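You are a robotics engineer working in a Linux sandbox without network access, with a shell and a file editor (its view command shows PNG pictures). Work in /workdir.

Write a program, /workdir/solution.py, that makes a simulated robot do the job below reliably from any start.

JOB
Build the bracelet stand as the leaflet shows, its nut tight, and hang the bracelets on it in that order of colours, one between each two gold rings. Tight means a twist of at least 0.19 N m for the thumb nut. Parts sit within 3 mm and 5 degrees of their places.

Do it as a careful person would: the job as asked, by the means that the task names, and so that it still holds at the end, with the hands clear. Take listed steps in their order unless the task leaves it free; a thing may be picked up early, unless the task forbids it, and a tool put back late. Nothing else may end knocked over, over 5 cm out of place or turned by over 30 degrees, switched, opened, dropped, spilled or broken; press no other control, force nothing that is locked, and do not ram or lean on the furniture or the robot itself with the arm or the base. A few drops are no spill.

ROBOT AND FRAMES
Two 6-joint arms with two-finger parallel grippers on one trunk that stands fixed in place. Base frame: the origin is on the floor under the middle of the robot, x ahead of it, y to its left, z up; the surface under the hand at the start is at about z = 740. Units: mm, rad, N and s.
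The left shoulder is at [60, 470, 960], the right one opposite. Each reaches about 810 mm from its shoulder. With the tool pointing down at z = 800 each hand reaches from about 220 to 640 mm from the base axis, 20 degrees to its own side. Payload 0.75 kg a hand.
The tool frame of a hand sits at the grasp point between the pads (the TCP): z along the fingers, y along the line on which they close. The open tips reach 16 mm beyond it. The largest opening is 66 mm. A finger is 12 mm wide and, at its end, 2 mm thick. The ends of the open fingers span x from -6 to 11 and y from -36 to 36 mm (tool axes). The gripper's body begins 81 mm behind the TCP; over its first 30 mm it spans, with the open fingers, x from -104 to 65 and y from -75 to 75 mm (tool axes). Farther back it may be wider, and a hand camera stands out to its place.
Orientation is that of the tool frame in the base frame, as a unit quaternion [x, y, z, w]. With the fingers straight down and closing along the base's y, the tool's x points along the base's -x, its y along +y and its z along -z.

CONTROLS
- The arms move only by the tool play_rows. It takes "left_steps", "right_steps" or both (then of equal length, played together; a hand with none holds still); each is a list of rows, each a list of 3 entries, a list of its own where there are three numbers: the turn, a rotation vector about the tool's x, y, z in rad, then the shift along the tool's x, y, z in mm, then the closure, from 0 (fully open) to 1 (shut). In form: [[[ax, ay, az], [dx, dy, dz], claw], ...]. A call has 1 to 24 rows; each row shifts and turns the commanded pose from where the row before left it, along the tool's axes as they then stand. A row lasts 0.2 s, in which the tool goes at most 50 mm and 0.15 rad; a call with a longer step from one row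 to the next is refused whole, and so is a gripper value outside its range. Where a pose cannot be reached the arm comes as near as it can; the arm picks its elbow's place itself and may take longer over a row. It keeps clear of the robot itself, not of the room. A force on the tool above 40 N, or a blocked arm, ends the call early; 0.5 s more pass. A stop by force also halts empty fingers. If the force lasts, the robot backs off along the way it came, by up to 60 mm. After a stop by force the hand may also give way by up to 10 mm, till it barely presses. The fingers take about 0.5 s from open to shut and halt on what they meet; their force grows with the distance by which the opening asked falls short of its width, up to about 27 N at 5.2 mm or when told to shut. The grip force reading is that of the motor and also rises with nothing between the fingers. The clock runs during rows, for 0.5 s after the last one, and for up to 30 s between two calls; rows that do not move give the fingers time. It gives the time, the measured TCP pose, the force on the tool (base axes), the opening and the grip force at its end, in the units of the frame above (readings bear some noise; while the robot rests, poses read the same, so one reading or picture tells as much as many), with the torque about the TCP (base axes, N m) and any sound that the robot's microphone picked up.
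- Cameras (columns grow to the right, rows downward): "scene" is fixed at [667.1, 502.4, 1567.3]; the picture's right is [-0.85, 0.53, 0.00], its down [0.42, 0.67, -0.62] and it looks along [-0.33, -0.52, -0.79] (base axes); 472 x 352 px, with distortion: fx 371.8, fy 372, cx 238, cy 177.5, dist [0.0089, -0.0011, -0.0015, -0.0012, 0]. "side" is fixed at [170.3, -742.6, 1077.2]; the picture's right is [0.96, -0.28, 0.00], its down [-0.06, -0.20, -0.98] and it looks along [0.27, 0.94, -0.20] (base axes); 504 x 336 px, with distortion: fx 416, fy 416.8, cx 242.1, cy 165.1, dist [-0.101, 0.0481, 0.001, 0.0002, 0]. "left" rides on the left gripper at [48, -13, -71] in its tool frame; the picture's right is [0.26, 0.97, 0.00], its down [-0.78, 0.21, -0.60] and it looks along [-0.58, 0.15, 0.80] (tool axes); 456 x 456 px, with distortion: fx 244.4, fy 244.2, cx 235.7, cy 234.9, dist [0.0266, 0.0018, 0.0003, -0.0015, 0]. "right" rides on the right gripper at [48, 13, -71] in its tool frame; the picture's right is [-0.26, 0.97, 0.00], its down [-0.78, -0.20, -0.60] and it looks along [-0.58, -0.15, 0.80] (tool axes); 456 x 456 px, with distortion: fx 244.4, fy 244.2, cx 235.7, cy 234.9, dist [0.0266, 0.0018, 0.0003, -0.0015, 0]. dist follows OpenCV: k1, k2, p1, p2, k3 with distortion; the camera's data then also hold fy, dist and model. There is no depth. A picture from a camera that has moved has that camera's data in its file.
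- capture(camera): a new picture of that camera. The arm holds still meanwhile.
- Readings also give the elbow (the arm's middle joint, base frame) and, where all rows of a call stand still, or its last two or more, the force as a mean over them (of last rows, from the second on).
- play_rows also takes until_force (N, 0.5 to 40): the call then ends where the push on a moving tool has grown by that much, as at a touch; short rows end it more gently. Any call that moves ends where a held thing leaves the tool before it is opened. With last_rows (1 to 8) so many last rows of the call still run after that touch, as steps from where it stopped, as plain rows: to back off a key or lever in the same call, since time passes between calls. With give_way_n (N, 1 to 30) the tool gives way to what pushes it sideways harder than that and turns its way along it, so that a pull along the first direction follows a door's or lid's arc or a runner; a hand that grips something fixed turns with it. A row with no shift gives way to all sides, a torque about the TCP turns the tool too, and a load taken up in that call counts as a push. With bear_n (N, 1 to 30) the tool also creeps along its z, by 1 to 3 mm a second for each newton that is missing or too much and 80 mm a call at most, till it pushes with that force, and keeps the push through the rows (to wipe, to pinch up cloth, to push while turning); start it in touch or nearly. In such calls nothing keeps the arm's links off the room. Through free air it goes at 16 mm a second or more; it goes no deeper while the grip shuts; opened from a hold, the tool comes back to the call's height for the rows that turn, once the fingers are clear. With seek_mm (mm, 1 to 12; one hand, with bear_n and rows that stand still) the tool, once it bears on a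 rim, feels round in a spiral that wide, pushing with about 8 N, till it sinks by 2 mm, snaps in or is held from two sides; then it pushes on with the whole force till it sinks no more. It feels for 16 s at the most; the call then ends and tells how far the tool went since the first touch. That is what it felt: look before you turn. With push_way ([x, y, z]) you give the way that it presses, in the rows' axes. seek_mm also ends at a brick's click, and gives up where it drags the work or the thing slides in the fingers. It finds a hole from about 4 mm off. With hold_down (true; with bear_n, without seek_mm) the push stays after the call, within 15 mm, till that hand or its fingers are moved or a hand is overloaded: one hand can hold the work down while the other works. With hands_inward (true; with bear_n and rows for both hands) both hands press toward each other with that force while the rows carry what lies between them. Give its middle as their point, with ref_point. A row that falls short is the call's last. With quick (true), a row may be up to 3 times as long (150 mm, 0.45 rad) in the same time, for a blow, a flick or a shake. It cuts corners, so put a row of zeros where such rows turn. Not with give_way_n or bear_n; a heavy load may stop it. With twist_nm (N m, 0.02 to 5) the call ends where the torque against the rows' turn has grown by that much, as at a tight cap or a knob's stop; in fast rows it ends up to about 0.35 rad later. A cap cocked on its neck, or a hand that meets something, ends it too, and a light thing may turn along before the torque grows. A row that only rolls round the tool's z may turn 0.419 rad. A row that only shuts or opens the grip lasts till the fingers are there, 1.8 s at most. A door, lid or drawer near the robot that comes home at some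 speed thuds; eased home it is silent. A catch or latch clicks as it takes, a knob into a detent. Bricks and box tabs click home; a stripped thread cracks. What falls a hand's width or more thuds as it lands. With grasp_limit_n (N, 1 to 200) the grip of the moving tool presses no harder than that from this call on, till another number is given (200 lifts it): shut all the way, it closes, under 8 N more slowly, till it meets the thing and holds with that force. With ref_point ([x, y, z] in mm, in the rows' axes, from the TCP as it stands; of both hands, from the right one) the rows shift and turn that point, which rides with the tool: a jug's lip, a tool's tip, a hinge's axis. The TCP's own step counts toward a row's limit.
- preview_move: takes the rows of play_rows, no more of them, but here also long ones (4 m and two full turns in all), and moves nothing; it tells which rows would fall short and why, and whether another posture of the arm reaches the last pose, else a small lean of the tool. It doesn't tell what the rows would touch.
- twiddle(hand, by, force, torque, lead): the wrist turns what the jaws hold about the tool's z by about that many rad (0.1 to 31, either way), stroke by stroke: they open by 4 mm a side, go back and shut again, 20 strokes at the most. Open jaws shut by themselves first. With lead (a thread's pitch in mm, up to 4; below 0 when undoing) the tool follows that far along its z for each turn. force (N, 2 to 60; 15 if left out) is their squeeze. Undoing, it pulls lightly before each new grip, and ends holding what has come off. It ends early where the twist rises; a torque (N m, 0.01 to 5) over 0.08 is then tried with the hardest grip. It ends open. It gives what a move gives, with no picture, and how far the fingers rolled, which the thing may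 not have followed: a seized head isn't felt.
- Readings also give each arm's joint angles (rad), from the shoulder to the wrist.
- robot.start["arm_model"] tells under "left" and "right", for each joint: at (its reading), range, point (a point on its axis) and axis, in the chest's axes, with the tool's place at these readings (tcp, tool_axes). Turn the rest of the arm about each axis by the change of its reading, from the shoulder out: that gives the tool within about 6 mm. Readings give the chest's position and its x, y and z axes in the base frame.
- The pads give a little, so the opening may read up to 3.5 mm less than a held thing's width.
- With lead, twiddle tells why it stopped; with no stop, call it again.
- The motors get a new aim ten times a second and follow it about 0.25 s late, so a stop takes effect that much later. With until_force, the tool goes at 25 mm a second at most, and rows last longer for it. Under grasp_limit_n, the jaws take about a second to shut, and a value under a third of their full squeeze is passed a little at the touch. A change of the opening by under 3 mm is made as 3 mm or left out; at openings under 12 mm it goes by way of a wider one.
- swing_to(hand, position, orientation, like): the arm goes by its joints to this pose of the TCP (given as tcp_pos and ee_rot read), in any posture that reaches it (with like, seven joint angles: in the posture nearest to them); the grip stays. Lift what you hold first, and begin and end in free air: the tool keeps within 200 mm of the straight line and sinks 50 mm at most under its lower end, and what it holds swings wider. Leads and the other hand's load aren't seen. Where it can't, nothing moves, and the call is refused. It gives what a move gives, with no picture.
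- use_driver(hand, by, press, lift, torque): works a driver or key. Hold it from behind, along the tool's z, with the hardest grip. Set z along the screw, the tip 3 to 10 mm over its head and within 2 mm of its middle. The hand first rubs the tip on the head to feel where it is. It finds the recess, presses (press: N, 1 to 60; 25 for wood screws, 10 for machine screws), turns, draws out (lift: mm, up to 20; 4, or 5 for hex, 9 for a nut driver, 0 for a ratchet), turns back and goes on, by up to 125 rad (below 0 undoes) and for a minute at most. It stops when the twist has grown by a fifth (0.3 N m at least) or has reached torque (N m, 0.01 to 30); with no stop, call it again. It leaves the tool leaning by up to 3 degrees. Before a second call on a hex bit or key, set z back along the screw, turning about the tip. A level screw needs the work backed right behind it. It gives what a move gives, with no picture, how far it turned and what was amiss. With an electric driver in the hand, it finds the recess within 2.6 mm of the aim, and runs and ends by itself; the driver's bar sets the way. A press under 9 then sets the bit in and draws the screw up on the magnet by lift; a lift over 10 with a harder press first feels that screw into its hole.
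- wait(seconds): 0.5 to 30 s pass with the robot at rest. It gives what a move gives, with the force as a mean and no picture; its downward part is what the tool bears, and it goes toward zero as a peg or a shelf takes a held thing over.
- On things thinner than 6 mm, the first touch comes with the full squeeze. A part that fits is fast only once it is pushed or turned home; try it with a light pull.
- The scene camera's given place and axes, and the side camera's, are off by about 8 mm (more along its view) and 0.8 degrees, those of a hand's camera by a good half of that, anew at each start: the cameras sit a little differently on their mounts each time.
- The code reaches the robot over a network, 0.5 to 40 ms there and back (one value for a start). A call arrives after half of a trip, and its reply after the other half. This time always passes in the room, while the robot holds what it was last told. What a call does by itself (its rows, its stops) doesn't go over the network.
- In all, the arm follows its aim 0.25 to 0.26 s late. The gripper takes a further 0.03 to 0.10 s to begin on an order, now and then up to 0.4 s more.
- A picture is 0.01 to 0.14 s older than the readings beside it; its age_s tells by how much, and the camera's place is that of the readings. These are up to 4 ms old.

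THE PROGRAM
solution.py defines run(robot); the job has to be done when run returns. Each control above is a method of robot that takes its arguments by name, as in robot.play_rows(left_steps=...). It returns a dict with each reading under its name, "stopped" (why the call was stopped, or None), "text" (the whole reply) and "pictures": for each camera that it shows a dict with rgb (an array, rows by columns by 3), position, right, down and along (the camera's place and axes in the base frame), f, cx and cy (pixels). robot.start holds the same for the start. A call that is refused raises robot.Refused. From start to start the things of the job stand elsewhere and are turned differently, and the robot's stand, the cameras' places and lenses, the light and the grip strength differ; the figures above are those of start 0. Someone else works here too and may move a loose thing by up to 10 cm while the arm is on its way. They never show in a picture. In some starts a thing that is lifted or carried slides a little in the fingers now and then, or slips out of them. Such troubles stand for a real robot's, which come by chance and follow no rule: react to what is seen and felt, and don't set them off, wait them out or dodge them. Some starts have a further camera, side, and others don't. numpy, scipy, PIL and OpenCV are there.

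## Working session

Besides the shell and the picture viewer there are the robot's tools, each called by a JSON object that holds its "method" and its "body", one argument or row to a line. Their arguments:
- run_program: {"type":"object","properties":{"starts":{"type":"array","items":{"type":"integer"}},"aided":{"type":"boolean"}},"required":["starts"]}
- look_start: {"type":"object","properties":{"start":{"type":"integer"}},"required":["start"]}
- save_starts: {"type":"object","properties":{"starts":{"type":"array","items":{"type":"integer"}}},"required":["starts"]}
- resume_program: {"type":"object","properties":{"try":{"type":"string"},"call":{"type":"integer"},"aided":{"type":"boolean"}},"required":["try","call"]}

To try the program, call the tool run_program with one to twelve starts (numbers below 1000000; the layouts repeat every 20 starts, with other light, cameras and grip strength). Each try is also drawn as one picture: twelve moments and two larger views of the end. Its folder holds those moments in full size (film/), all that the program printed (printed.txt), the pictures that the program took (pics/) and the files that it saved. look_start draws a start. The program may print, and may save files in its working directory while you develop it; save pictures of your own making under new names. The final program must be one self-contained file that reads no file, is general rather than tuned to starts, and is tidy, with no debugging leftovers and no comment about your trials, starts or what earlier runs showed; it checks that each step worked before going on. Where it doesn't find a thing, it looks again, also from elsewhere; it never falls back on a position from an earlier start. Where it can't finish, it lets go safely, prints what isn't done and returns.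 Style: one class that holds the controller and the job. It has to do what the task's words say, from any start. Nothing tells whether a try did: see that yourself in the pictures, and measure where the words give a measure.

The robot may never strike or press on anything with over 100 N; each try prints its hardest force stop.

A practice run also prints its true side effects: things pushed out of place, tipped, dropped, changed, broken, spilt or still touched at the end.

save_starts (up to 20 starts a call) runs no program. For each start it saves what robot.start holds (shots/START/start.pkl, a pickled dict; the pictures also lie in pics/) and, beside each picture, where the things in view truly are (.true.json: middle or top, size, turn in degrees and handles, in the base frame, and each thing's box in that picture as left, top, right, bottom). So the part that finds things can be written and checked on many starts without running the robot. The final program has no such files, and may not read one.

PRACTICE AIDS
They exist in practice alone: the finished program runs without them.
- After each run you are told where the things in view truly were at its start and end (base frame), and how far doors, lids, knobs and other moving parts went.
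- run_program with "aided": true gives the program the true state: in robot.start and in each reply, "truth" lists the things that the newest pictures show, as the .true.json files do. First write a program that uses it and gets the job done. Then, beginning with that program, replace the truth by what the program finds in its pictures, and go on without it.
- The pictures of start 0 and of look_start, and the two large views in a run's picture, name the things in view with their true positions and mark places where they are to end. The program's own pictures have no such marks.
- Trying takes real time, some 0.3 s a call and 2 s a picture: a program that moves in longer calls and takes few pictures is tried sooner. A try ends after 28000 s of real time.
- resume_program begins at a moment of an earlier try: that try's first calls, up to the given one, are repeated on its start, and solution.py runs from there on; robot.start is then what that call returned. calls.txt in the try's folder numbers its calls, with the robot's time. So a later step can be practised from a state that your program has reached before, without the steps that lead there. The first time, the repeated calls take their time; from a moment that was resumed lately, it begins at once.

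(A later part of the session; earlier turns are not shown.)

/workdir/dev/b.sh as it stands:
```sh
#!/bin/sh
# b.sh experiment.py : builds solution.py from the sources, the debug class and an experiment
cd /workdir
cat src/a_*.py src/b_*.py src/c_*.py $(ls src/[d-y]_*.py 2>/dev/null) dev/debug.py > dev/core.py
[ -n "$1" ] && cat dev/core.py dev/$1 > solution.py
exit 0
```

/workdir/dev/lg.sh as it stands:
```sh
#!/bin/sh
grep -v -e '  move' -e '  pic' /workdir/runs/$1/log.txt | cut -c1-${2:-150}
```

```bash
cd /workdir; cat src/f_job.py dev/debug.py
```

```text
    # ------------------------------------------------------------ the steps

    def insert(self, hand, name, tool, mouth):
        """Feels a held part into its mate with light, circling touches. At the mouth the two just meet."""
        def above(height, aside=(0, 0)):
            return tool(pose((*aside, height)) @ mouth)

        for attempt in range(10):
            for _ in range(4):
                self.move(hand, above(8), step=4, free=not self.touching[hand])
                self.watch(name)
                self.move(hand, above(3.5), step=3)
                self.watch(name)
                if norm(self.offset(name, mouth)[:2]) < 1.3:
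                    break
            self.say('HOVER', name, self.P(name, ONTO[name]))
            aside = self.random.normal(size=2) * 0.1 * attempt
            spiral = [above(2.5 - 0.4 * k, aside + 0.12 * k * turn(0, 0, 0.9 * k)[0, :2]) for k in range(17)]
            self.trace(hand, spiral + [above(-5, aside)], free=False)
            self.watch(name)
            self.say('PECK', name, self.P(name, ONTO[name]))
            if self.offset(name, mouth)[2] < -2.2:
                return
        raise Mishap(f'the {name} does not go in')

    def observe(self, hand, name, tools):
        """Has the free hand watch from the side where a part meets its mate, clear of the poses
        through which the working hand will go."""
        _, target, widest, dip, distance = MOUTHS[name]
        heading = SIDE[hand] * np.clip(90 + SIDE[hand] * yaw_of(tools[0], 2), 20, widest)
        if not self.view(OTHER[hand], apply(self.where(ONTO[name]), target), heading, dip, distance,
                         but=(name, 'post', 'bar'), others=tools):
            self.park(OTHER[hand])
            self.say('NO OBSERVER')
        self.say('OBSERVER', self.where(OTHER[hand])[:3, 3], self.where(OTHER[hand])[:3, 2] * 10)

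    def bring(self, name):
        """Fetches a part and starts it onto its mate, while the free hand watches from the side.

        Gives the hand, and the function for the tool's poses."""
        hand, tool = self.fetch(name)
        course, mouth = COURSES[name], MOUTHS[name][0]
        started = self.progress(name)
        if not started:
            self.travel(hand, tool(course[0]))
            self.look(hand, name, slack=3)
        self.observe(hand, name, [tool(at) for at in course[mouth:] + course[:mouth]])
        self.watch(name, slack=3)
        if not started:
            for at in course[1:mouth]:
                self.move(hand, tool(at), step=5)
                self.watch(name)
            self.insert(hand, name, tool, course[mouth])
        return hand, tool

    def mount(self, name):
        """Puts the post into the foot, or the sleeve or the bar onto the post."""
        hand, tool = self.bring(name)
        seat = COURSES[name][-1]
        for at in COURSES[name][self.progress(name):-1]:
            self.move(hand, tool(at), step=5, free=False)
            self.watch(name)
        for push in (1, 2, 3, 3):
            self.move(hand, tool(raised(seat, -push)), step=4, free=False)
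            self.watch(name)
            self.say('SEAT', name, self.P(name, ONTO[name]))
            if self.offset(name, seat)[2] < 2:
                break
        self.release(hand, name, ONTO[name])
        self.watch(name)
        self.withdraw(hand)
        self.watch(name)
        self.say('LEFT', name, self.P(name, ONTO[name]))
        if norm(self.offset(name, seat)) > 3.5:
            raise Mishap(f'the {name} does not sit in its place')
        self.settle(name)

    def settle(self, name):
        """From now on a part is known to be in its seat, but for the play of the joints."""
        rest = COURSES[name][-1]
        self.add(name, rest, POST_PLAY if name == 'post' else spread(0.4, 1), ONTO[name])
        if name == 'post':
            self.seats = {'post': (rest, POST_PLAY)}
        if name == 'bar':
            lever = adjoint(inverse(rest))
            self.seats = {'bar': (self.seats['post'][0] @ rest, lever @ POST_PLAY @ lever.T),
                          'post': (inverse(rest), spread((0.5, 0.5, 0.1), (0.1, 0.1, 2)))}
            self.attach('sleeve', 'foot')
            self.add('bar', *self.seats['bar'], 'foot')
            self.add('post', *self.seats['post'], 'bar')

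    def start_nut(self, name):
        """Sets the nut on its stud and gives it a first turn."""
        hand, tool = self.bring(name)
        self.trace(hand, [tool(pose((0, 0, 32.5)) @ spun(-70 * share)) for share in self.eased(9)], free=False)
        self.watch(name)
        self.release(hand, name, 'bar')
        self.withdraw(hand)
        self.watch(name)
        self.say('LEFT', name, self.P(name, ONTO[name]))
        if not self.progress(name):
            raise Mishap('the nut is not on its stud')

    def nut_tool(self, yaw, pitch):
        """The tool pose with the fingertips a little past the middle of the nut on its stud."""
        return pose(self.where('nut')[:3, 3]) @ pinching((0, 0, 2.5), yaw, pitch) @ pose((0, 0, 5))

    def attend_nut(self):
        """Puts the hand that can turn farthest round the nut, and has the other watch.

        Gives that hand, the first and the last yaw of its clockwise stroke, and its pitch."""
        strokes = []
        for hand, pitch in product(HANDS, (50, 56, 62)):
            solids, first = self.obstacles(hand, but=('nut', 'post'), postures=()), None
            for yaw in range(130, -131, -5):
                if self.merit(hand, [self.nut_tool(yaw + 5, pitch), self.nut_tool(yaw, pitch)], 44, solids) < 3:
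                    first = None
                else:
                    first = yaw + 5 if first is None else first
                    strokes.append((hand, first, yaw, pitch))
        if not strokes:
            raise Mishap('no hand can get at the nut')
        hand, first, last, pitch = max(strokes, key=lambda s: min(s[1] - s[2], 115) - s[3] / 2)
        self.say('STROKE', hand, first, last, pitch)
        tools = [self.nut_tool(first + (last - first) * share, pitch) for share in (0.5, 0, 0.25, 0.75, 1)]
        self.observe(hand, 'nut', tools)
        self.set_opening(hand, 44)
        self.travel(hand, tools[0] @ pose((0, 0, -40)))
        for distance in (20, 0):
            self.watch('nut')
            self.move(hand, self.nut_tool((first + last) / 2, pitch) @ pose((0, 0, -distance)), step=6)
        return hand, first, last, pitch

    def swing(self, hand, yaw, pitch, **options):
        """Turns a hand about the nut."""
        along = self.where(hand)[:3, 2]
        now = np.array([np.arctan2(along[1], along[0]), np.arccos(-along[2])]) / DEG
        way = (yaw, pitch) - now
        self.trace(hand, [self.nut_tool(*now + way * share) for share in self.eased(norm(way) / 7.5)], **options)

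    def grip_nut(self, hand, yaw, pitch):
        """Swings the open fingers round the nut to a yaw, and shuts them."""
        height = max(self.value['nut'][2, 3] - 0.2, NUT_SEAT)
        self.add('nut', pose((0, 0, height)), spread((0.6, 0.6, 0.3), 1), 'bar')
        self.swing(hand, yaw, pitch)
        self.look(OTHER[hand], 'nut', slack=0.5)
        self.close_in(hand, 'nut', lambda: self.nut_tool(yaw, pitch))
        self.set_opening(hand, 0)

    def let_nut_go(self, hand):
        self.set_opening(hand, 44)
        self.shake_up(hand)

    def tighten(self, name):
        """Turns the nut stroke by stroke till it is down and resists, then as hard as the grip allows."""
        hand, first, last, pitch = self.attend_nut()
        for _ in range(int(3000 / (first - last)) + 4):
            self.grip_nut(hand, first, pitch)
            down, width = self.value[name][2, 3] < NUT_SEAT + 1, self.width(hand)
            try:
                self.swing(hand, last, pitch, free=False, twist_nm=0.16)
                resists = self.width(hand) < width - 2
            except Mishap as stop:
                resists = 'torque grew' in str(stop) or 'left the tool' in str(stop)
                if not resists:
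                    raise
            self.say('stroke', self.P(name, 'bar')[:3], self.P('bar', 'foot'), self.width(hand), self.reading[hand + '_moment'], down, resists)
            self.let_nut_go(hand)
            if down and resists:
                break
        else:
            raise Mishap('the nut is not tight')
        self.grip_nut(hand, first, pitch)
        m0 = self.reading[hand + '_moment']
        self.swing(hand, first - 30, pitch, free=False)
        self.say('SQUEEZE', m0, self.reading[hand + '_moment'], self.width(hand), self.reading[hand + '_finger_force'])
        self.let_nut_go(hand)
        self.straighten(hand, (first + last) / 2, pitch)

    def askew(self):
        """How far the stand leans or is twisted within the play of its joints. 1 is too much."""
        error = between(self.seats['bar'][0], self.value['bar'])
        return max(norm(error[:2]) / 1.8, abs(error[5]) / DEG / 2.5)

    def straighten(self, hand, yaw, pitch):
        """Sets the stand upright and square by its nut, round which the open fingers are."""
        for _ in range(5):
            self.watch('nut')
            self.say('ASKEW', self.P('bar', 'foot'))
            if self.askew() < 1:
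                break
            self.grip_nut(hand, yaw, pitch)
            for _ in range(3):
                self.watch('nut')
                if self.askew() > 0.4:
                    upright = self.where('foot') @ self.seats['bar'][0]
                    self.move(hand, upright @ self.relative(hand, 'bar')[0], step=2, free=False)
            self.let_nut_go(hand)
        self.withdraw(hand)

    def hang(self, name):
        hand, tool = self.fetch(name)
        course = COURSES[name]
        started = self.progress(name)
        if not started:
            self.travel(hand, tool(course[0]))
        for at in course[max(started, 1):-1]:
            self.look(hand, name, slack=2)
            self.move(hand, tool(at), step=6)
        self.close_in(hand, name, lambda: tool(course[-2]))
        self.move(hand, tool(course[-1]), step=3, free=False)
        self.look(hand, name, slack=2)
        self.release(hand, name, 'bar')
        self.withdraw(hand)
        seen = self.look(hand, name, slack=3)[name]
        self.say('HUNG', name, seen, self.offset(name, course[-1]), self.P('bar', 'foot'))
        if not seen or norm(self.offset(name, course[-1])) > 3:
            raise Mishap(f'the {name} bracelet does not hang in its place')

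    def check(self, _):
        """Looks the finished stand over from both sides, and puts right what has shifted."""
        for hand in HANDS:
            self.view(hand, apply(self.where('bar'), corners(10, 110, 30)), -45 * SIDE[hand], 25, 260, but=self.shapes)
        self.watch(*BAYS, slack=2)
        self.watch(*BAYS)
        self.say('CHECK', self.P('bar', 'foot'), [self.offset(name, COURSES[name][-1]) for name in BAYS])
        for name in BAYS:
            if norm(self.offset(name, COURSES[name][-1])) > 3:
                self.hang(name)
        if self.askew() > 1:
            hand, first, last, pitch = self.attend_nut()
            self.straighten(hand, (first + last) / 2, pitch)

    def work(self):
        self.survey()
        self.mark('survey')
        self.steps()

    def clear_off(self, hand):
        """Opens an empty hand and draws it back from whatever is near."""
        self.set_opening(hand, min(max(self.opening[hand], self.width(hand) + 20), WIDEST))
        if self.room(hand, self.joints(hand), self.obstacles(hand)) < 15:
            with suppress(Mishap):
                self.withdraw(hand)

    def recover(self, name, trouble):
        """Finds out where a part is after a mishap, and gets the empty hands clear."""
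        holder = self.parent.get(name)
        if holder in HANDS and self.width(holder) < 3:
            self.attach(name, 'board')
            self.shapes.pop(name)
        for hand in HANDS:
            if not self.held(hand):
                self.clear_off(hand)
        if isinstance(trouble, Lost) and trouble.name in ('board', 'foot'):
            self.find_base(trouble.name, self.value[trouble.name])
        elif isinstance(trouble, Lost):
            self.shapes.pop(name)

    def steps(self):
        steps = [(self.mount, 'post'), (self.mount, 'sleeve'), (self.mount, 'bar'), (self.start_nut, 'nut'),
                 (self.tighten, 'nut'), *[(self.hang, name) for name in BAYS], (self.check, 'foot')]
        for step, name in steps[len(self.done):]:
            for attempt in range(5):
                try:
                    if name not in self.shapes:
                        self.search(name)
                    step(name)
                    break
                except Mishap as trouble:
                    self.say('TROUBLE', name, trouble, [f.name + ':' + str(f.lineno) for f in traceback.extract_tb(trouble.__traceback__)][1:])
                    self.mark(f'trouble_{name}{attempt}')
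                    if attempt == 4:
                        raise
                    self.recover(name, trouble)
            self.done.append(name)
            self.mark(name + str(len(self.done)))
        for hand in HANDS:
            self.park(hand)

# ---- development only
import pickle, time, traceback, os
np.set_printoptions(linewidth=200,suppress=True,precision=1)
def overlay(b,picture,fits):
    im=picture['rgb'].copy(); im=cv2.resize(im,None,fx=2,fy=2,interpolation=cv2.INTER_CUBIC); y=14
    for name,fit in fits:
        if name!='fingers' and name in b.shapes:
            at=b.relative(name,picture['camera'])[0]
            P=b.visible_contour(picture,name,at,b.screen(name,picture['camera']))[0]
            for u in project(picture,apply(at,P))*2+.5: cv2.circle(im,(int(round(u[0])),int(round(u[1]))),1,(0,255,0) if fit and fit.share>.42 else (255,0,0),-1)
        if fit: cv2.putText(im,'%s %.2f n%d s%.0f'%(name,fit.share,fit.count,getattr(fit,'surprise',0)),(4,y),0,.55,(255,255,0),1); y+=18
    return im
class Counted:
    def __init__(s,robot): s.r=robot; s.start=robot.start; s.calls=0; s.Refused=robot.Refused
    def __getattr__(s,n):
        def f(**k):
            s.calls+=1; return getattr(s.r,n)(**k)
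        return f
def resume(robot,path):
    d=pickle.load(open(path,'rb')); st=d.pop('start'); d=pickle.loads(d['state']); b=object.__new__(Debug); b.__dict__.update(d)
    b.shapes={n:SHAPES[n] for n in d['names']}; b.fits=[]; b.pic=None; b.moves=[]; b.t0=time.process_time()
    b.robot=Counted(robot); b.robot.start=st; b.robot.calls=d['calls']
    print('resumed at',d['calls'],b.reading['clock'],robot.start.get('clock')); return b
class Debug(StandBuilder):
    loud=False
    def mark(s,name):
        s.flush(); s.calls=s.robot.calls; s.say('MARK',name,'call',s.calls); pickle.dump({'state':s.state(),'start':s.robot.start},open(name+'.mark','wb'))
    def __init__(s,robot):
        if hasattr(robot,'Refused'): robot=Counted(robot)
        s.n=0; s.fits=[]; s.pic=None; s.truth={}; s.moves=[]; s.t0=time.process_time(); s.keep=True
        super().__init__(robot)
        for o in robot.start.get('truth',[]): s.truth[o['name']]=o
    def say(s,*a):
        s.note(*a)
        if s.loud or a[0] in ('LOST','TROUBLE'): print('[%6.1f]'%s.reading['clock'],*a)
    def note(s,*a): print('[%6.1f]'%s.reading['clock'],*a,file=open('log.txt','a'))
    def note_fit(s,picture,name,fit): s.fits.append((name,fit))
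    def state(s): return pickle.dumps({k:v for k,v in s.__dict__.items() if k not in('robot','fits','pic','moves','shapes','reading','picture')}|{'names':list(s.shapes),'reading':{k:v for k,v in s.reading.items() if k!='pictures'}})
    def flush(s):
        if s.pic is not None:
            cv2.imwrite('o%03d.jpg'%s.n,overlay(s,s.pic,s.fits)[...,::-1])
            s.note('  pic',s.n,s.pic['camera'][:5],' '.join('%s:%.2f/%d/%.0f,%.0f'%(n,f.share,f.count,getattr(f,'surprise',0),getattr(f,'surprise2',0)) for n,f in s.fits if f))
        s.pic=None; s.fits=[]
    def capture(s,camera):
        s.flush(); r=s.robot.capture(camera=camera); s.n+=1
        s.pic=dict(r['pictures'][camera],camera=camera+' camera'); s.truths=r.get('truth') or []
        for o in s.truths: s.truth[o['name']]=o
        if s.keep: pickle.dump((dict(s.pic),s.state(),s.truths),open('p%03d.pkl'%s.n,'wb'))
        return s.pic
    def look(s,hand,*a,**k):
        r=super().look(hand,*a,**k); s.flush(); return r
    def play(s,hand,rows,**o):
        s.flush()
        try: super().play(hand,rows,**o)
        finally:
            t=s.reading['text']
            for line in t.split('\n'):
                if not line.startswith(('left_','right_','clock','chest','stops so far','left joints allow','right joints allow')): s.say('  TEXT',line)
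    def follow(s,hand,path,**o):
        e=super().follow(hand,path,**o); q=s.read_joints(hand); d=chain(hand,q)[0][:3,3]-chain(hand,q-e)[0][:3,3]
        s.moves.append((hand,q,e,o)); s.note('  move',hand[0],len(path),s.where(hand)[:3,3].round(),'e',(e*1000).round(),d,'F',s.reading[hand+'_force']); return e
    def P(s,n,base): return np.round(between(np.eye(4),s.relative(n,base)[0])/[1,1,1,DEG,DEG,DEG],2).tolist()
    def cheat(s):
        B=np.array(s.truth['bracelet board']['centre']); s.add('board',pose((B[0],B[1],752)),spread((3,3,1),(.1,.1,.5)),None,SHAPES['board'])
        for n,p in ON_BOARD.items(): s.add(n,pose(p),spread((1,1,.2),(.3,.3,1)),'board',SHAPES[n])
        for n,t in (('sleeve','square sleeve'),('nut','thumb nut')):
            o=s.truth[t]; s.add(n,inverse(s.where('board'))@pose(o['centre'],turn(0,0,o['yaw']*DEG)),spread((2,2,.5),(1,1,3)),'board',SHAPES[n])
        for n,y in zip(('blue','red','green','yellow','purple','orange'),SLOTS): s.add(n,pose((RACK_X,y,40)),spread((1.5,1,1),(3,8,2)),'board',SHAPES[n])
    def show(s,*names,base='board'):
        for n in names: s.say(n,'in',base,np.round(between(np.eye(4),s.relative(n,base)[0])/[1,1,1,DEG,DEG,DEG],2).tolist(),'sd',np.round(np.sqrt(np.diag(s.doubt(n,base)))/[1,1,1,DEG,DEG,DEG],2).tolist())
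def restore(path,cls=None):
    pic,state,truth=pickle.load(open(path,'rb')); d=pickle.loads(state); b=object.__new__(cls or Debug); b.__dict__.update(d)
    b.shapes={n:SHAPES[n] for n in d['names']}; b.fits=[]; b.pic=None; b.truths=truth
    return b,pic

def begin(robot):
    b=Debug(robot)
    for h in HANDS: b.find_fingers(dict(robot.start['pictures'][h],camera=h+' camera'))
    b.capture('scene'); b.pic=None
    b.cheat(); return b
def trial(b,job):
    try: job(b)
    except Exception as e: print('FAILED',repr(e),[f.name+':'+str(f.lineno) for f in traceback.extract_tb(e.__traceback__)])
    b.flush(); pickle.dump(b.moves,open('moves.pkl','wb')); print('cpu',time.process_time()-b.t0)
def survey(b):
    B=b.where('board')
    for h in HANDS: b.look(h)
    for h in HANDS:
        b.view(h,apply(B,[(20,100*SIDE[h],20)]),-35*SIDE[h],55,290)
        b.view(h,apply(B,[(60,30*SIDE[h],20)]),-45*SIDE[h],35,220)
        b.park(h)
def resume_snap(robot,path,mark,calls):
    b,pic=restore(path); b.moves=[]; b.t0=time.process_time(); b.robot=Counted(robot); b.robot.start=pickle.load(open(mark,'rb'))['start']; b.robot.calls=calls
    print('resumed at',calls,b.reading['clock'],robot.start.get('clock')); return b
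```

```bash
cd /workdir; dev/b.sh x_full.py; tail -3 solution.py; df -h /workdir | tail -1; du -sh runs
```

```text
    b,pic=restore(path); b.moves=[]; b.t0=time.process_time(); b.robot=Counted(robot); b.robot.start=pickle.load(open(mark,'rb'))['start']; b.robot.calls=calls
    print('resumed at',calls,b.reading['clock'],robot.start.get('clock')); return b
def run(robot): trial(Debug(robot),lambda b:b.work())
/dev/vda        252G  3.6G   78G   5% /
2.0G	runs
```

{"method": "run_program", "body": {
  "starts": [3,16,0,1]
}}

```text
start 3: the program ran to its end; ended at 3226 s after 1717 calls; force stops 0; side effects: none; picture: runs/034_start3/film.png
truly, at the start (base frame, mm): square post middle [538.0, -175.0, 846.0], turned -90.0 degrees; square sleeve middle [521.0, 312.0, 760.0], turned 178.0 degrees; velvet bar middle [330.0, 35.0, 780.0], turned -90.0 degrees; bead bracelet middle [427.0, 230.0, 792.0], turned -172.0 degrees; bead bracelet middle [427.0, -210.0, 792.0], turned -172.0 degrees; bead bracelet middle [427.0, -110.0, 792.0], turned -172.0 degrees; bead bracelet middle [427.0, 280.0, 792.0], turned -172.0 degrees; bead bracelet middle [427.0, 180.0, 792.0], turned -172.0 degrees; bead bracelet middle [427.0, -160.0, 792.0], turned -172.0 degrees; thumb nut middle [535.0, 260.0, 760.0], turned 90.0 degrees; bracelet board middle [435.0, 35.0, 761.0], turned -90.0 degrees; marble foot middle [495.0, 35.0, 765.0], turned -90.0 degrees; bracelet stand leaflet middle [712.0, -48.0, 873.0], turned -84.0 degrees
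truly, at the end (base frame, mm): square post middle [495.0, 36.0, 850.0], turned -92.0 degrees; square sleeve middle [495.0, 36.0, 786.0], turned -91.0 degrees; velvet bar middle [495.0, 36.0, 913.0], turned -90.0 degrees; bead bracelet middle [427.0, 229.0, 792.0], turned 90.0 degrees; bead bracelet middle [427.0, -211.0, 792.0], turned 90.0 degrees; bead bracelet middle [427.0, -111.0, 792.0], turned 90.0 degrees; bead bracelet middle [427.0, 279.0, 792.0], turned 90.0 degrees; bead bracelet middle [427.0, 179.0, 792.0], turned 90.0 degrees; bead bracelet middle [427.0, -161.0, 792.0], turned 90.0 degrees; thumb nut middle [589.0, 43.0, 748.0], turned 80.0 degrees; marble foot middle [495.0, 36.0, 765.0], turned -90.0 degrees; bracelet board middle [435.0, 36.0, 761.0], turned -90.0 degrees; bracelet stand leaflet middle [713.0, -49.0, 873.0], turned -84.0 degrees
[ 884.6] TROUBLE nut the nut is not tight ['tighten:1624']
[1455.2] TROUBLE nut the nut is not tight ['tighten:1624']
[2062.6] TROUBLE nut the nut is not tight ['tighten:1624']
[2638.7] TROUBLE nut the nut is not tight ['tighten:1624']
[3225.6] TROUBLE nut the nut is not tight ['tighten:1624']
FAILED Mishap('the nut is not tight') ['trial:1814', '<lambda>:1827', 'work:1689', 'steps:1720', 'tighten:1624']
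cpu 160.712379465

start 16: the program ran to its end; ended at 332 s after 205 calls; force stops 0; side effects: tbar shoe is still touched; picture: runs/034_start16/film.png
truly, at the start (base frame, mm): square post middle [638.0, -175.0, 846.0], turned -90.0 degrees; square sleeve middle [371.0, 32.0, 748.0], turned 61.0 degrees; velvet bar middle [430.0, 35.0, 780.0], turned -90.0 degrees; bead bracelet middle [527.0, 230.0, 792.0], turned -178.0 degrees; bead bracelet middle [527.0, -210.0, 792.0], turned -178.0 degrees; bead bracelet middle [527.0, -110.0, 792.0], turned -178.0 degrees; bead bracelet middle [527.0, 280.0, 792.0], turned -178.0 degrees; bead bracelet middle [527.0, 180.0, 792.0], turned -178.0 degrees; bead bracelet middle [527.0, -160.0, 792.0], turned -178.0 degrees; thumb nut middle [635.0, 260.0, 760.0], turned 90.0 degrees; bracelet board middle [535.0, 35.0, 761.0], turned -90.0 degrees; oil vial middle [545.0, -645.0, 774.0], turned -90.0 degrees; marble foot middle [595.0, 35.0, 765.0], turned -90.0 degrees
truly, at the end (base frame, mm): square post middle [593.0, 34.0, 851.0], turned -90.0 degrees; square sleeve middle [594.0, 34.0, 798.0], turned 91.0 degrees; velvet bar middle [430.0, 35.0, 780.0], turned -90.0 degrees; bead bracelet middle [527.0, 231.0, 792.0], turned -90.0 degrees; bead bracelet middle [527.0, -209.0, 792.0], turned -90.0 degrees; bead bracelet middle [527.0, -109.0, 792.0], turned -90.0 degrees; bead bracelet middle [527.0, 281.0, 792.0], turned -90.0 degrees; bead bracelet middle [527.0, 181.0, 792.0], turned -90.0 degrees; bead bracelet middle [527.0, -159.0, 792.0], turned -90.0 degrees; thumb nut middle [635.0, 260.0, 760.0], turned 90.0 degrees; marble foot middle [595.0, 35.0, 765.0], turned -90.0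 degrees; bracelet board middle [535.0, 35.0, 761.0], turned -90.0 degrees; bracelet stand leaflet middle [818.0, 26.0, 873.0], turned -94.0 degrees
[ 318.4] TROUBLE sleeve a place is out of reach ['mount:1516', 'move:1007', 'trace:994', 'reaching:152']
[ 322.0] TROUBLE sleeve a place is out of reach ['mount:1513', 'move:1007', 'trace:994', 'reaching:152']
[ 325.2] TROUBLE sleeve a place is out of reach ['mount:1513', 'move:1007', 'trace:994', 'reaching:152']
[ 328.3] TROUBLE sleeve a place is out of reach ['mount:1513', 'move:1007', 'trace:994', 'reaching:152']
[ 331.3] TROUBLE sleeve a place is out of reach ['mount:1513', 'move:1007', 'trace:994', 'reaching:152']
FAILED Mishap('a place is out of reach') ['trial:1814', '<lambda>:1827', 'work:1689', 'steps:1720', 'mount:1513', 'move:1007', 'trace:994', 'reaching:152']
cpu 35.80085217

start 0: the program ran to its end; ended at 261 s after 170 calls; force stops 0; side effects: tbar bar is still touched; picture: runs/034_start0/film.png
truly, at the start (base frame, mm): square post middle [538.0, -175.0, 846.0], turned -90.0 degrees; square sleeve middle [461.0, 324.0, 760.0], turned 131.0 degrees; velvet bar middle [330.0, 35.0, 780.0], turned -90.0 degrees; bead bracelet middle [427.0, 230.0, 792.0], turned -171.0 degrees; bead bracelet middle [427.0, -210.0, 792.0], turned -171.0 degrees; bead bracelet middle [427.0, -110.0, 792.0], turned -171.0 degrees; bead bracelet middle [427.0, 280.0, 792.0], turned -171.0 degrees; bead bracelet middle [427.0, 180.0, 792.0], turned -171.0 degrees; bead bracelet middle [427.0, -160.0, 792.0], turned -171.0 degrees; thumb nut middle [535.0, 260.0, 760.0], turned 90.0 degrees; bracelet board middle [435.0, 35.0, 761.0], turned -90.0 degrees; marble foot middle [495.0, 35.0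, 765.0], turned -90.0 degrees; bracelet stand leaflet middle [714.0, -20.0, 873.0], turned -85.0 degrees
truly, at the end (base frame, mm): square post middle [495.0, 35.0, 850.0], turned -90.0 degrees; square sleeve middle [496.0, 35.0, 786.0], turned 91.0 degrees; velvet bar middle [490.0, 34.0, 980.0], turned -90.0 degrees; bead bracelet middle [427.0, 230.0, 792.0], turned -90.0 degrees; bead bracelet middle [427.0, -210.0, 792.0], turned -90.0 degrees; bead bracelet middle [427.0, -110.0, 792.0], turned -90.0 degrees; bead bracelet middle [427.0, 280.0, 792.0], turned -90.0 degrees; bead bracelet middle [427.0, 180.0, 792.0], turned -90.0 degrees; bead bracelet middle [427.0, -160.0, 792.0], turned -90.0 degrees; thumb nut middle [535.0, 260.0, 760.0], turned 90.0 degrees; marble foot middle [495.0, 35.0, 765.0], turned -90.0 degrees; bracelet board middle [435.0, 35.0, 761.0], turned -90.0 degrees; bracelet stand leaflet middle [714.0, -20.0, 873.0], turned -85.0 degrees
[ 244.0] TROUBLE bar the foot is not where it was ['mount:1510', 'bring:1505', 'insert:1472', 'watch:1334', 'look:1783', 'look:911']
[ 248.3] TROUBLE bar the foot is not where it was ['mount:1510', 'bring:1498', 'look:1783', 'look:911']
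[ 252.4] TROUBLE bar the foot is not where it was ['mount:1510', 'bring:1498', 'look:1783', 'look:911']
[ 256.5] TROUBLE bar the foot is not where it was ['mount:1510', 'bring:1498', 'look:1783', 'look:911']
[ 260.6] TROUBLE bar the foot is not where it was ['mount:1510', 'bring:1498', 'look:1783', 'look:911']
FAILED Lost('the foot is not where it was') ['trial:1814', '<lambda>:1827', 'work:1689', 'steps:1720', 'mount:1510', 'bring:1498', 'look:1783', 'look:911']
cpu 36.742091342

start 1: the program ran to its end; ended at 1302 s after 722 calls; force stops 0; side effects: none; picture: runs/034_start1/film.png
truly, at the start (base frame, mm): square post middle [638.0, -175.0, 846.0], turned -90.0 degrees; square sleeve middle [370.0, 42.0, 748.0], turned 132.0 degrees; velvet bar middle [430.0, 35.0, 780.0], turned -90.0 degrees; bead bracelet middle [527.0, 230.0, 792.0], turned -178.0 degrees; bead bracelet middle [527.0, -210.0, 792.0], turned -178.0 degrees; bead bracelet middle [527.0, -110.0, 792.0], turned -178.0 degrees; bead bracelet middle [527.0, 280.0, 792.0], turned -178.0 degrees; bead bracelet middle [527.0, 180.0, 792.0], turned -178.0 degrees; bead bracelet middle [527.0, -160.0, 792.0], turned -178.0 degrees; thumb nut middle [631.0, 245.0, 760.0], turned -30.0 degrees; bracelet board middle [535.0, 35.0, 761.0], turned -90.0 degrees; marble foot middle [595.0, 35.0, 765.0], turned -90.0 degrees
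truly, at the end (base frame, mm): square post middle [595.0, 36.0, 850.0], turned -91.0 degrees; square sleeve middle [595.0, 35.0, 786.0], turned 179.0 degrees; velvet bar middle [595.0, 36.0, 913.0], turned -89.0 degrees; bead bracelet middle [592.0, 138.0, 905.0], turned 2.0 degrees; bead bracelet middle [592.0, 107.0, 905.0], turned -177.0 degrees; bead bracelet middle [594.0, 75.0, 905.0], turned -178.0 degrees; bead bracelet middle [596.0, -2.0, 905.0], turned -179.0 degrees; bead bracelet middle [597.0, -36.0, 905.0], turned 180.0 degrees; bead bracelet middle [597.0, -68.0, 905.0], turned 0.0 degrees; thumb nut middle [595.0, 36.0, 941.0], turned 26.0 degrees
[ 149.5] TROUBLE sleeve a place is out of reach ['mount:1510', 'bring:1493', 'fetch:1437', 'pick_up:1387', 'take:1356', 'move:1007', 'trace:994', 'reaching:152']
cpu 110.56580873600001
```

```bash
cd /workdir; dev/lg.sh 034_start3 170 | head -90
```

```text
[   0.0] FOUND board [452.45, 31.65, 752.03, 0.03, 0.04, -0.31] [(3.63, 0.72, 223, [540.0, 90.0, 752.0]), (3.63, 0.72, 223, [490.0, -10.0, 752.0])]
[  18.9] FOUND sleeve [87.21, 277.62, 7.88, 0.45, 0.03, 89.77] [(1.91, 0.66, 35, [82.0, 287.0, 8.0]), (1.91, 0.65, 36, [82.0, 287.0, 8.0])]
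[  28.3] FOUND nut [100.58, 225.34, 7.95, -0.02, -0.57, -0.85] [(1.61, 0.57, 32, [110.0, 225.0, 8.0]), (1.61, 0.57, 32, [101.0, 225.0, 8.0])]
[  32.2] HUES [225.   4. 129.  46. 273.  27.]
[  32.2] MARK survey call 14
[  32.2] PICK post right 11.7 [ 0.1  8.8 -4.7] [103.0, -210.0, 2.0, 0.0, 0.0, 0.0]
[  58.7] TURN post right 14.4 width 17.4
[  69.8] OBSERVER [438.8  63.7 867.3] [ 6.6 -2.4 -7.1]
[  74.7] HOVER post [0.78, 0.04, 3.93, 0.05, -0.17, -0.08]
[  79.6] PECK post [0.57, 0.11, -6.06, -0.51, 0.29, 0.01]
[  82.1] SEAT post [0.12, 0.15, -20.32, -0.42, 0.45, -0.25]
[  86.9] LEFT post [-0.37, 0.05, -20.27, 0.22, -0.0, 0.16]
[  86.9] MARK post1 call 52
[ 104.0] FOUND sleeve [86.94, 276.55, 7.89, -0.58, 0.33, 87.3] [(1.88, 0.61, 43, [85.0, 278.0, 8.0]), (1.88, 0.6, 44, [85.0, 269.0, 8.0])]
[ 104.0] PICK sleeve left 11.5 [-0.5 -7.9 -6.1] [86.94, 276.55, 7.89, -0.58, 0.33, 87.3]
[ 129.6] TURN sleeve left 14.5 width 31.3
[ 148.6] OBSERVER [487.  -68.4 932.4] [ 1.6  9.8 -1.4]
[ 159.4] HOVER sleeve [0.78, -1.03, 147.63, -0.45, -0.32, 179.9]
[ 164.2] PECK sleeve [-0.25, 0.09, 140.69, -0.28, 0.13, 179.39]
[ 177.1] SEAT sleeve [1.16, -0.01, 30.41, 1.59, -0.54, 179.89]
[ 178.9] SEAT sleeve [0.54, -0.53, 29.84, 0.7, 0.7, 177.63]
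[ 184.3] LEFT sleeve [0.74, -1.11, 27.61, -0.25, -1.33, 175.31]
[ 184.3] MARK sleeve2 call 118
[ 184.3] PICK bar left 9.4 [ 5.3 -0.1 -8.5] [-105.0, -0.0, 28.0, 0.0, 0.0, 0.0]
[ 212.2] TURN bar left 14.0 width 39.1
[ 225.5] OBSERVER [391.5 -11.9 949.3] [ 9.3  3.5 -1. ]
[ 232.3] HOVER bar [-0.08, 0.35, 194.6, 0.04, 0.1, -0.28]
[ 237.2] PECK bar [-0.63, 0.3, 188.47, -0.06, 0.34, 0.26]
[ 243.9] SEAT bar [-0.23, 0.47, 155.75, -0.51, 0.11, 0.01]
[ 248.7] LEFT bar [-0.29, 0.38, 155.34, -0.2, 0.62, 0.2]
[ 248.7] MARK bar3 call 165
[ 266.4] FOUND nut [100.65, 224.63, 7.98, 0.31, 0.43, -2.91] [(1.62, 0.51, 47, [101.0, 231.0, 8.0]), (1.6, 0.51, 46, [92.0, 231.0, 8.0])]
[ 266.4] PICK nut left 8.9 [ 1.4 -7.2 -6.7] [100.65, 224.63, 7.98, 0.31, 0.43, -2.91]
[ 285.5] TURN nut left 15.1 width 25.7
[ 303.4] OBSERVER [462.8 -32.7 976.8] [ 5.1  8.6 -0.6]
[ 311.6] HOVER nut [-0.27, 0.63, 42.22, -0.09, 0.12, 45.08]
[ 316.5] PECK nut [-0.51, -1.31, 35.26, 0.49, 0.56, 45.04]
[ 325.9]   TEXT heard: thud
[ 325.9] LEFT nut [2.11, 1.53, 35.97, -0.38, -0.66, -24.9]
[ 325.9] MARK nut4 call 208
[ 325.9] STROKE left 25 -90 50
[ 334.4] OBSERVER [424.1 -93.9 972.5] [ 5.4  8.4 -0.4]
[ 365.2] stroke [-0.0, 0.0, 35.71] [0.3, -0.26, 134.94, 0.04, 0.16, 0.35] 0.0 [0.04, -0.13, 0.1] False False
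[ 382.7] stroke [0.0, 0.0, 35.51] [0.16, 0.03, 134.95, -0.04, 0.1, 0.35] 0.0 [-0.1, -0.05, 0.12] False False
[ 399.8] stroke [0.0, 0.0, 35.31] [-0.22, 0.11, 134.95, -0.06, -0.04, 0.15] 0.0 [-0.03, -0.06, 0.15] False False
[ 417.0] stroke [-0.0, 0.0, 35.11] [-0.14, 0.07, 134.99, -0.04, -0.02, 0.02] 0.0 [-0.08, -0.09, 0.14] False False
[ 434.1] stroke [0.0, 0.0, 34.91] [-0.24, 0.1, 134.97, -0.04, -0.05, 0.14] 0.0 [-0.05, -0.03, 0.11] False False
[ 452.9] stroke [0.0, 0.0, 34.71] [0.4, 0.08, 135.01, -0.03, 0.2, 0.07] 0.0 [-0.04, -0.1, 0.12] False False
[ 472.9] stroke [0.0, 0.0, 34.51] [0.15, 0.15, 134.97, -0.04, 0.15, 0.29] 0.0 [-0.09, -0.01, 0.11] False False
[ 490.6] stroke [-0.0, 0.0, 34.31] [0.07, 0.17, 134.95, -0.06, 0.09, 0.08] 0.0 [0.03, -0.11, 0.09] False False
[ 511.7] stroke [-0.0, 0.0, 34.11] [-1.2, -0.17, 134.99, 0.06, -0.4, 0.11] 4.0 [-0.06, -0.07, 0.13] False False
[ 532.1] stroke [0.0, 0.0, 33.91] [-0.56, 0.4, 135.01, -0.16, -0.17, 0.03] 0.0 [-0.01, -0.02, 0.11] False False
[ 553.3] stroke [0.0, 0.0, 33.71] [0.13, 0.06, 134.98, 0.0, 0.12, 0.19] 0.0 [-0.07, 0.04, -0.02] False False
[ 571.1] stroke [0.0, 0.0, 33.51] [1.07, -0.04, 135.37, 0.0, 0.43, 0.13] 0.0 [-0.07, -0.04, 0.1] False False
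[ 587.6] stroke [0.0, 0.0, 33.31] [0.21, 0.15, 135.05, -0.05, 0.14, 0.02] 4.0 [-0.08, -0.08, 0.16] False False
[ 604.3] stroke [0.0, 0.0, 33.11] [-0.01, 0.28, 135.15, -0.09, 0.07, -0.2] 4.0 [-0.06, -0.1, 0.14] False False
[ 618.9]   TEXT stopped in row 9 (left hand): the held thing left the tool; the commanded pose is now the measured one
[ 618.9] stroke [-0.0, 0.0, 32.91] [-0.16, 0.24, 135.12, -0.05, 0.06, -0.71] 0.0 [-0.09, 0.0, -0.07] False True
[ 637.1] stroke [0.0, 0.0, 32.71] [-1.98, -1.84, 135.11, 0.71, -0.68, 0.08] 4.3 [0.01, -0.12, 0.11] False False
[ 656.6] stroke [0.0, 0.0, 32.51] [-1.42, -0.11, 135.16, 0.04, -0.46, -0.0] 4.0 [0.02, -0.16, 0.14] False False
[ 674.0] stroke [-0.0, 0.0, 32.31] [-1.26, 0.04, 135.09, 0.01, -0.37, 0.0] 4.0 [-0.02, -0.09, 0.09] False False
[ 693.3] stroke [0.0, 0.0, 32.11] [-0.24, 0.32, 135.25, -0.07, -0.0, -0.05] 4.0 [-0.07, -0.07, 0.15] False False
[ 710.0] stroke [-0.0, 0.0, 31.91] [-0.22, 0.17, 135.1, -0.04, 0.01, -0.23] 4.0 [0.05, -0.11, 0.1] False False
[ 726.9] stroke [0.0, 0.0, 31.71] [-0.17, 0.04, 135.12, -0.0, 0.01, -0.21] 4.0 [0.02, -0.13, 0.19] False False
[ 743.6] stroke [-0.0, 0.0, 31.51] [-0.05, 0.02, 135.12, -0.0, 0.05, -0.28] 4.0 [-0.04, -0.12, 0.19] False False
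[ 760.5] stroke [0.0, 0.0, 31.31] [-0.06, 0.09, 135.1, -0.05, 0.01, -0.17] 4.0 [-0.08, -0.11, 0.12] False False
[ 778.3] stroke [0.0, 0.0, 31.11] [-0.17, 1.04, 135.09, -0.41, -0.04, -0.08] 4.0 [-0.04, -0.14, 0.13] False False
[ 796.3] stroke [-0.0, 0.0, 30.91] [0.09, 2.29, 134.93, -0.86, 0.06, 0.17] 0.0 [-0.06, -0.09, 0.13] False False
[ 814.3] stroke [0.0, 0.0, 30.71] [0.15, 0.05, 134.87, -0.0, 0.12, 0.18] 4.0 [-0.03, 0.17, -0.05] False False
[ 829.9] stroke [-0.0, 0.0, 30.51] [0.15, 0.13, 134.84, -0.03, 0.13, -0.64] 4.0 [0.0, -0.14, 0.08] False False
[ 846.6] stroke [-0.0, 0.0, 30.31] [0.29, 0.06, 134.84, -0.02, 0.16, -0.58] 4.0 [-0.03, -0.03, 0.15] False False
[ 864.9] stroke [0.0, 0.0, 30.11] [0.31, 0.04, 134.86, -0.01, 0.16, -0.18] 4.3 [0.01, -0.14, 0.08] False False
[ 882.0] stroke [0.0, 0.0, 29.91] [0.3, 0.05, 134.86, -0.02, 0.15, -0.48] 4.0 [0.03, -0.1, 0.11] False False
[ 884.6] TROUBLE nut the nut is not tight ['tighten:1624']
[ 884.6] MARK trouble_nut0 call 500
[ 889.8] STROKE left 25 -90 50
[ 896.6] OBSERVER [424.2 -92.3 971.6] [ 5.3  8.5 -0.5]
[ 922.2] stroke [0.0, 0.0, 29.71] [-0.24, 0.23, 134.96, -0.06, 0.0, -0.44] 4.0 [-0.06, -0.1, 0.17] False False
[ 940.6] stroke [0.0, 0.0, 29.51] [-0.07, 0.1, 134.95, -0.04, 0.02, -0.58] 4.3 [0.03, -0.11, 0.07] False False
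[ 957.6] stroke [-0.0, 0.0, 29.31] [-0.13, 0.17, 134.96, -0.06, -0.02, -0.11] 4.3 [-0.04, -0.09, 0.11] False False
[ 974.4] stroke [0.0, 0.0, 29.11] [-0.25, 0.14, 134.98, -0.06, -0.08, -0.1] 4.0 [-0.03, -0.08, 0.1] False False
[ 993.3] stroke [0.0, 0.0, 28.91] [-0.23, -0.02, 134.97, 0.01, -0.03, -0.6] 4.0 [-0.04, -0.07, 0.17] True False
[1011.3] stroke [0.0, 0.0, 28.71] [-0.97, 0.16, 134.98, -0.04, -0.25, 1.82] 4.3 [-0.08, -0.11, 0.16] True False
[1028.2] stroke [-0.0, 0.0, 28.51] [-0.11, 0.2, 135.02, -0.07, 0.01, 1.49] 4.3 [-0.08, -0.06, 0.13] True False
[1047.1] stroke [0.0, 0.0, 28.31] [-0.14, 0.28, 135.02, -0.07, 0.04, 1.79] 4.3 [-0.03, -0.16, 0.18] True False
[1066.5] stroke [0.0, 0.0, 28.11] [-0.27, 0.22, 134.99, -0.06, 0.0, 1.73] 4.3 [0.02, -0.12, 0.14] True False
[1083.2] stroke [-0.0, 0.0, 28.0] [-0.1, 0.23, 135.03, -0.08, 0.02, 1.91] 4.3 [-0.06, -0.11, 0.13] True False
[1099.9] stroke [-0.0, 0.0, 28.0] [-0.25, 0.24, 135.05, -0.09, -0.05, 1.55] 4.0 [-0.02, -0.04, 0.07] True False
[1116.2] stroke [-0.0, 0.0, 28.0] [-0.21, 0.15, 135.06, -0.06, -0.06, 1.16] 4.0 [0.01, -0.09, 0.08] True False
[1132.6] stroke [-0.0, 0.0, 28.0] [-0.13, 0.07, 135.1, -0.03, -0.04, 1.11] 4.3 [-0.06, -0.08, 0.13] True False
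```

View /workdir/runs/034_start1/film.png

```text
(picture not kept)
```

```bash
cd /workdir/runs; for r in 034_start3 034_start16 034_start0 034_start1; do echo $r; ls -l --time-style=full-iso $r/o001.jpg $r/moves.pkl $r/film.png | awk '{print $7,$9}'; ls $r/o*.jpg | wc -l; awk '{print $2,$3}' $r/calls.txt | head -3; done; head -30 034_start1/calls.txt | cut -c1-200; ls 034_start1 | grep -v '^[op][0-9]'; nproc; ps aux --sort=-%cpu | head -5
```

```text
034_start3
00:00:00.000000000 034_start3/film.png
01:30:25.223099224 034_start3/moves.pkl
00:26:27.837541072 034_start3/o001.jpg
547
0.3 s
7.8 s
9.3 s
034_start16
00:00:00.000000000 034_start16/film.png
00:31:33.731246524 034_start16/moves.pkl
00:26:27.522408657 034_start16/o001.jpg
98
0.2 s
7.0 s
7.8 s
034_start0
00:00:00.000000000 034_start0/film.png
00:30:48.497628721 034_start0/moves.pkl
00:26:27.801301976 034_start0/o001.jpg
88
0.3 s
7.6 s
9.1 s
034_start1
00:00:00.000000000 034_start1/film.png
00:48:55.270994202 034_start1/moves.pkl
00:26:27.670937362 034_start1/o001.jpg
318
0.3 s
7.6 s
9.3 s
1 0.3 s capture
2 7.6 s play_rows
3 9.3 s play_rows
4 9.3 s capture
5 15.1 s play_rows
6 16.2 s play_rows
7 16.2 s capture
8 21.9 s play_rows
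9 23.1 s play_rows
10 23.1 s capture
11 29.4 s play_rows
12 31.4 s play_rows
13 31.4 s capture
14 34.0 s play_rows
15 34.0 s capture
16 37.1 s play_rows
17 37.2 s capture
18 43.1 s play_rows
19 45.0 s play_rows
20 46.4 s play_rows
21 52.0 s play_rows
22 53.4 s play_rows
23 53.4 s capture
24 56.2 s play_rows
25 56.2 s capture
26 59.5 s play_rows
27 59.5 s capture
28 61.1 s play_rows
29 61.1 s capture
30 64.8 s play_rows
bar3.mark
blue8.mark
calls.txt
film
film.png
foot12.mark
green6.mark
log.txt
moves.pkl
nut4.mark
nut5.mark
orange9.mark
pics
post1.mark
printed.txt
purple10.mark
red11.mark
sleeve2.mark
solution.py
survey.mark
trouble_sleeve0.mark
yellow7.mark
2
USER       PID %CPU %MEM    VSZ   RSS TTY      STAT START   TIME COMMAND
agent     7038  7.6  0.0   5992  3184 ?        S    01:32   0:00 bash /dev/fd/3
root      6858  0.4  0.0      0     0 ?        I    01:30   0:00 [kworker/0:1-cgroup_pidlist_destroy]
root      6857  0.3  0.0      0     0 ?        I    01:30   0:00 [kworker/1:1-virtio_vsock]
```

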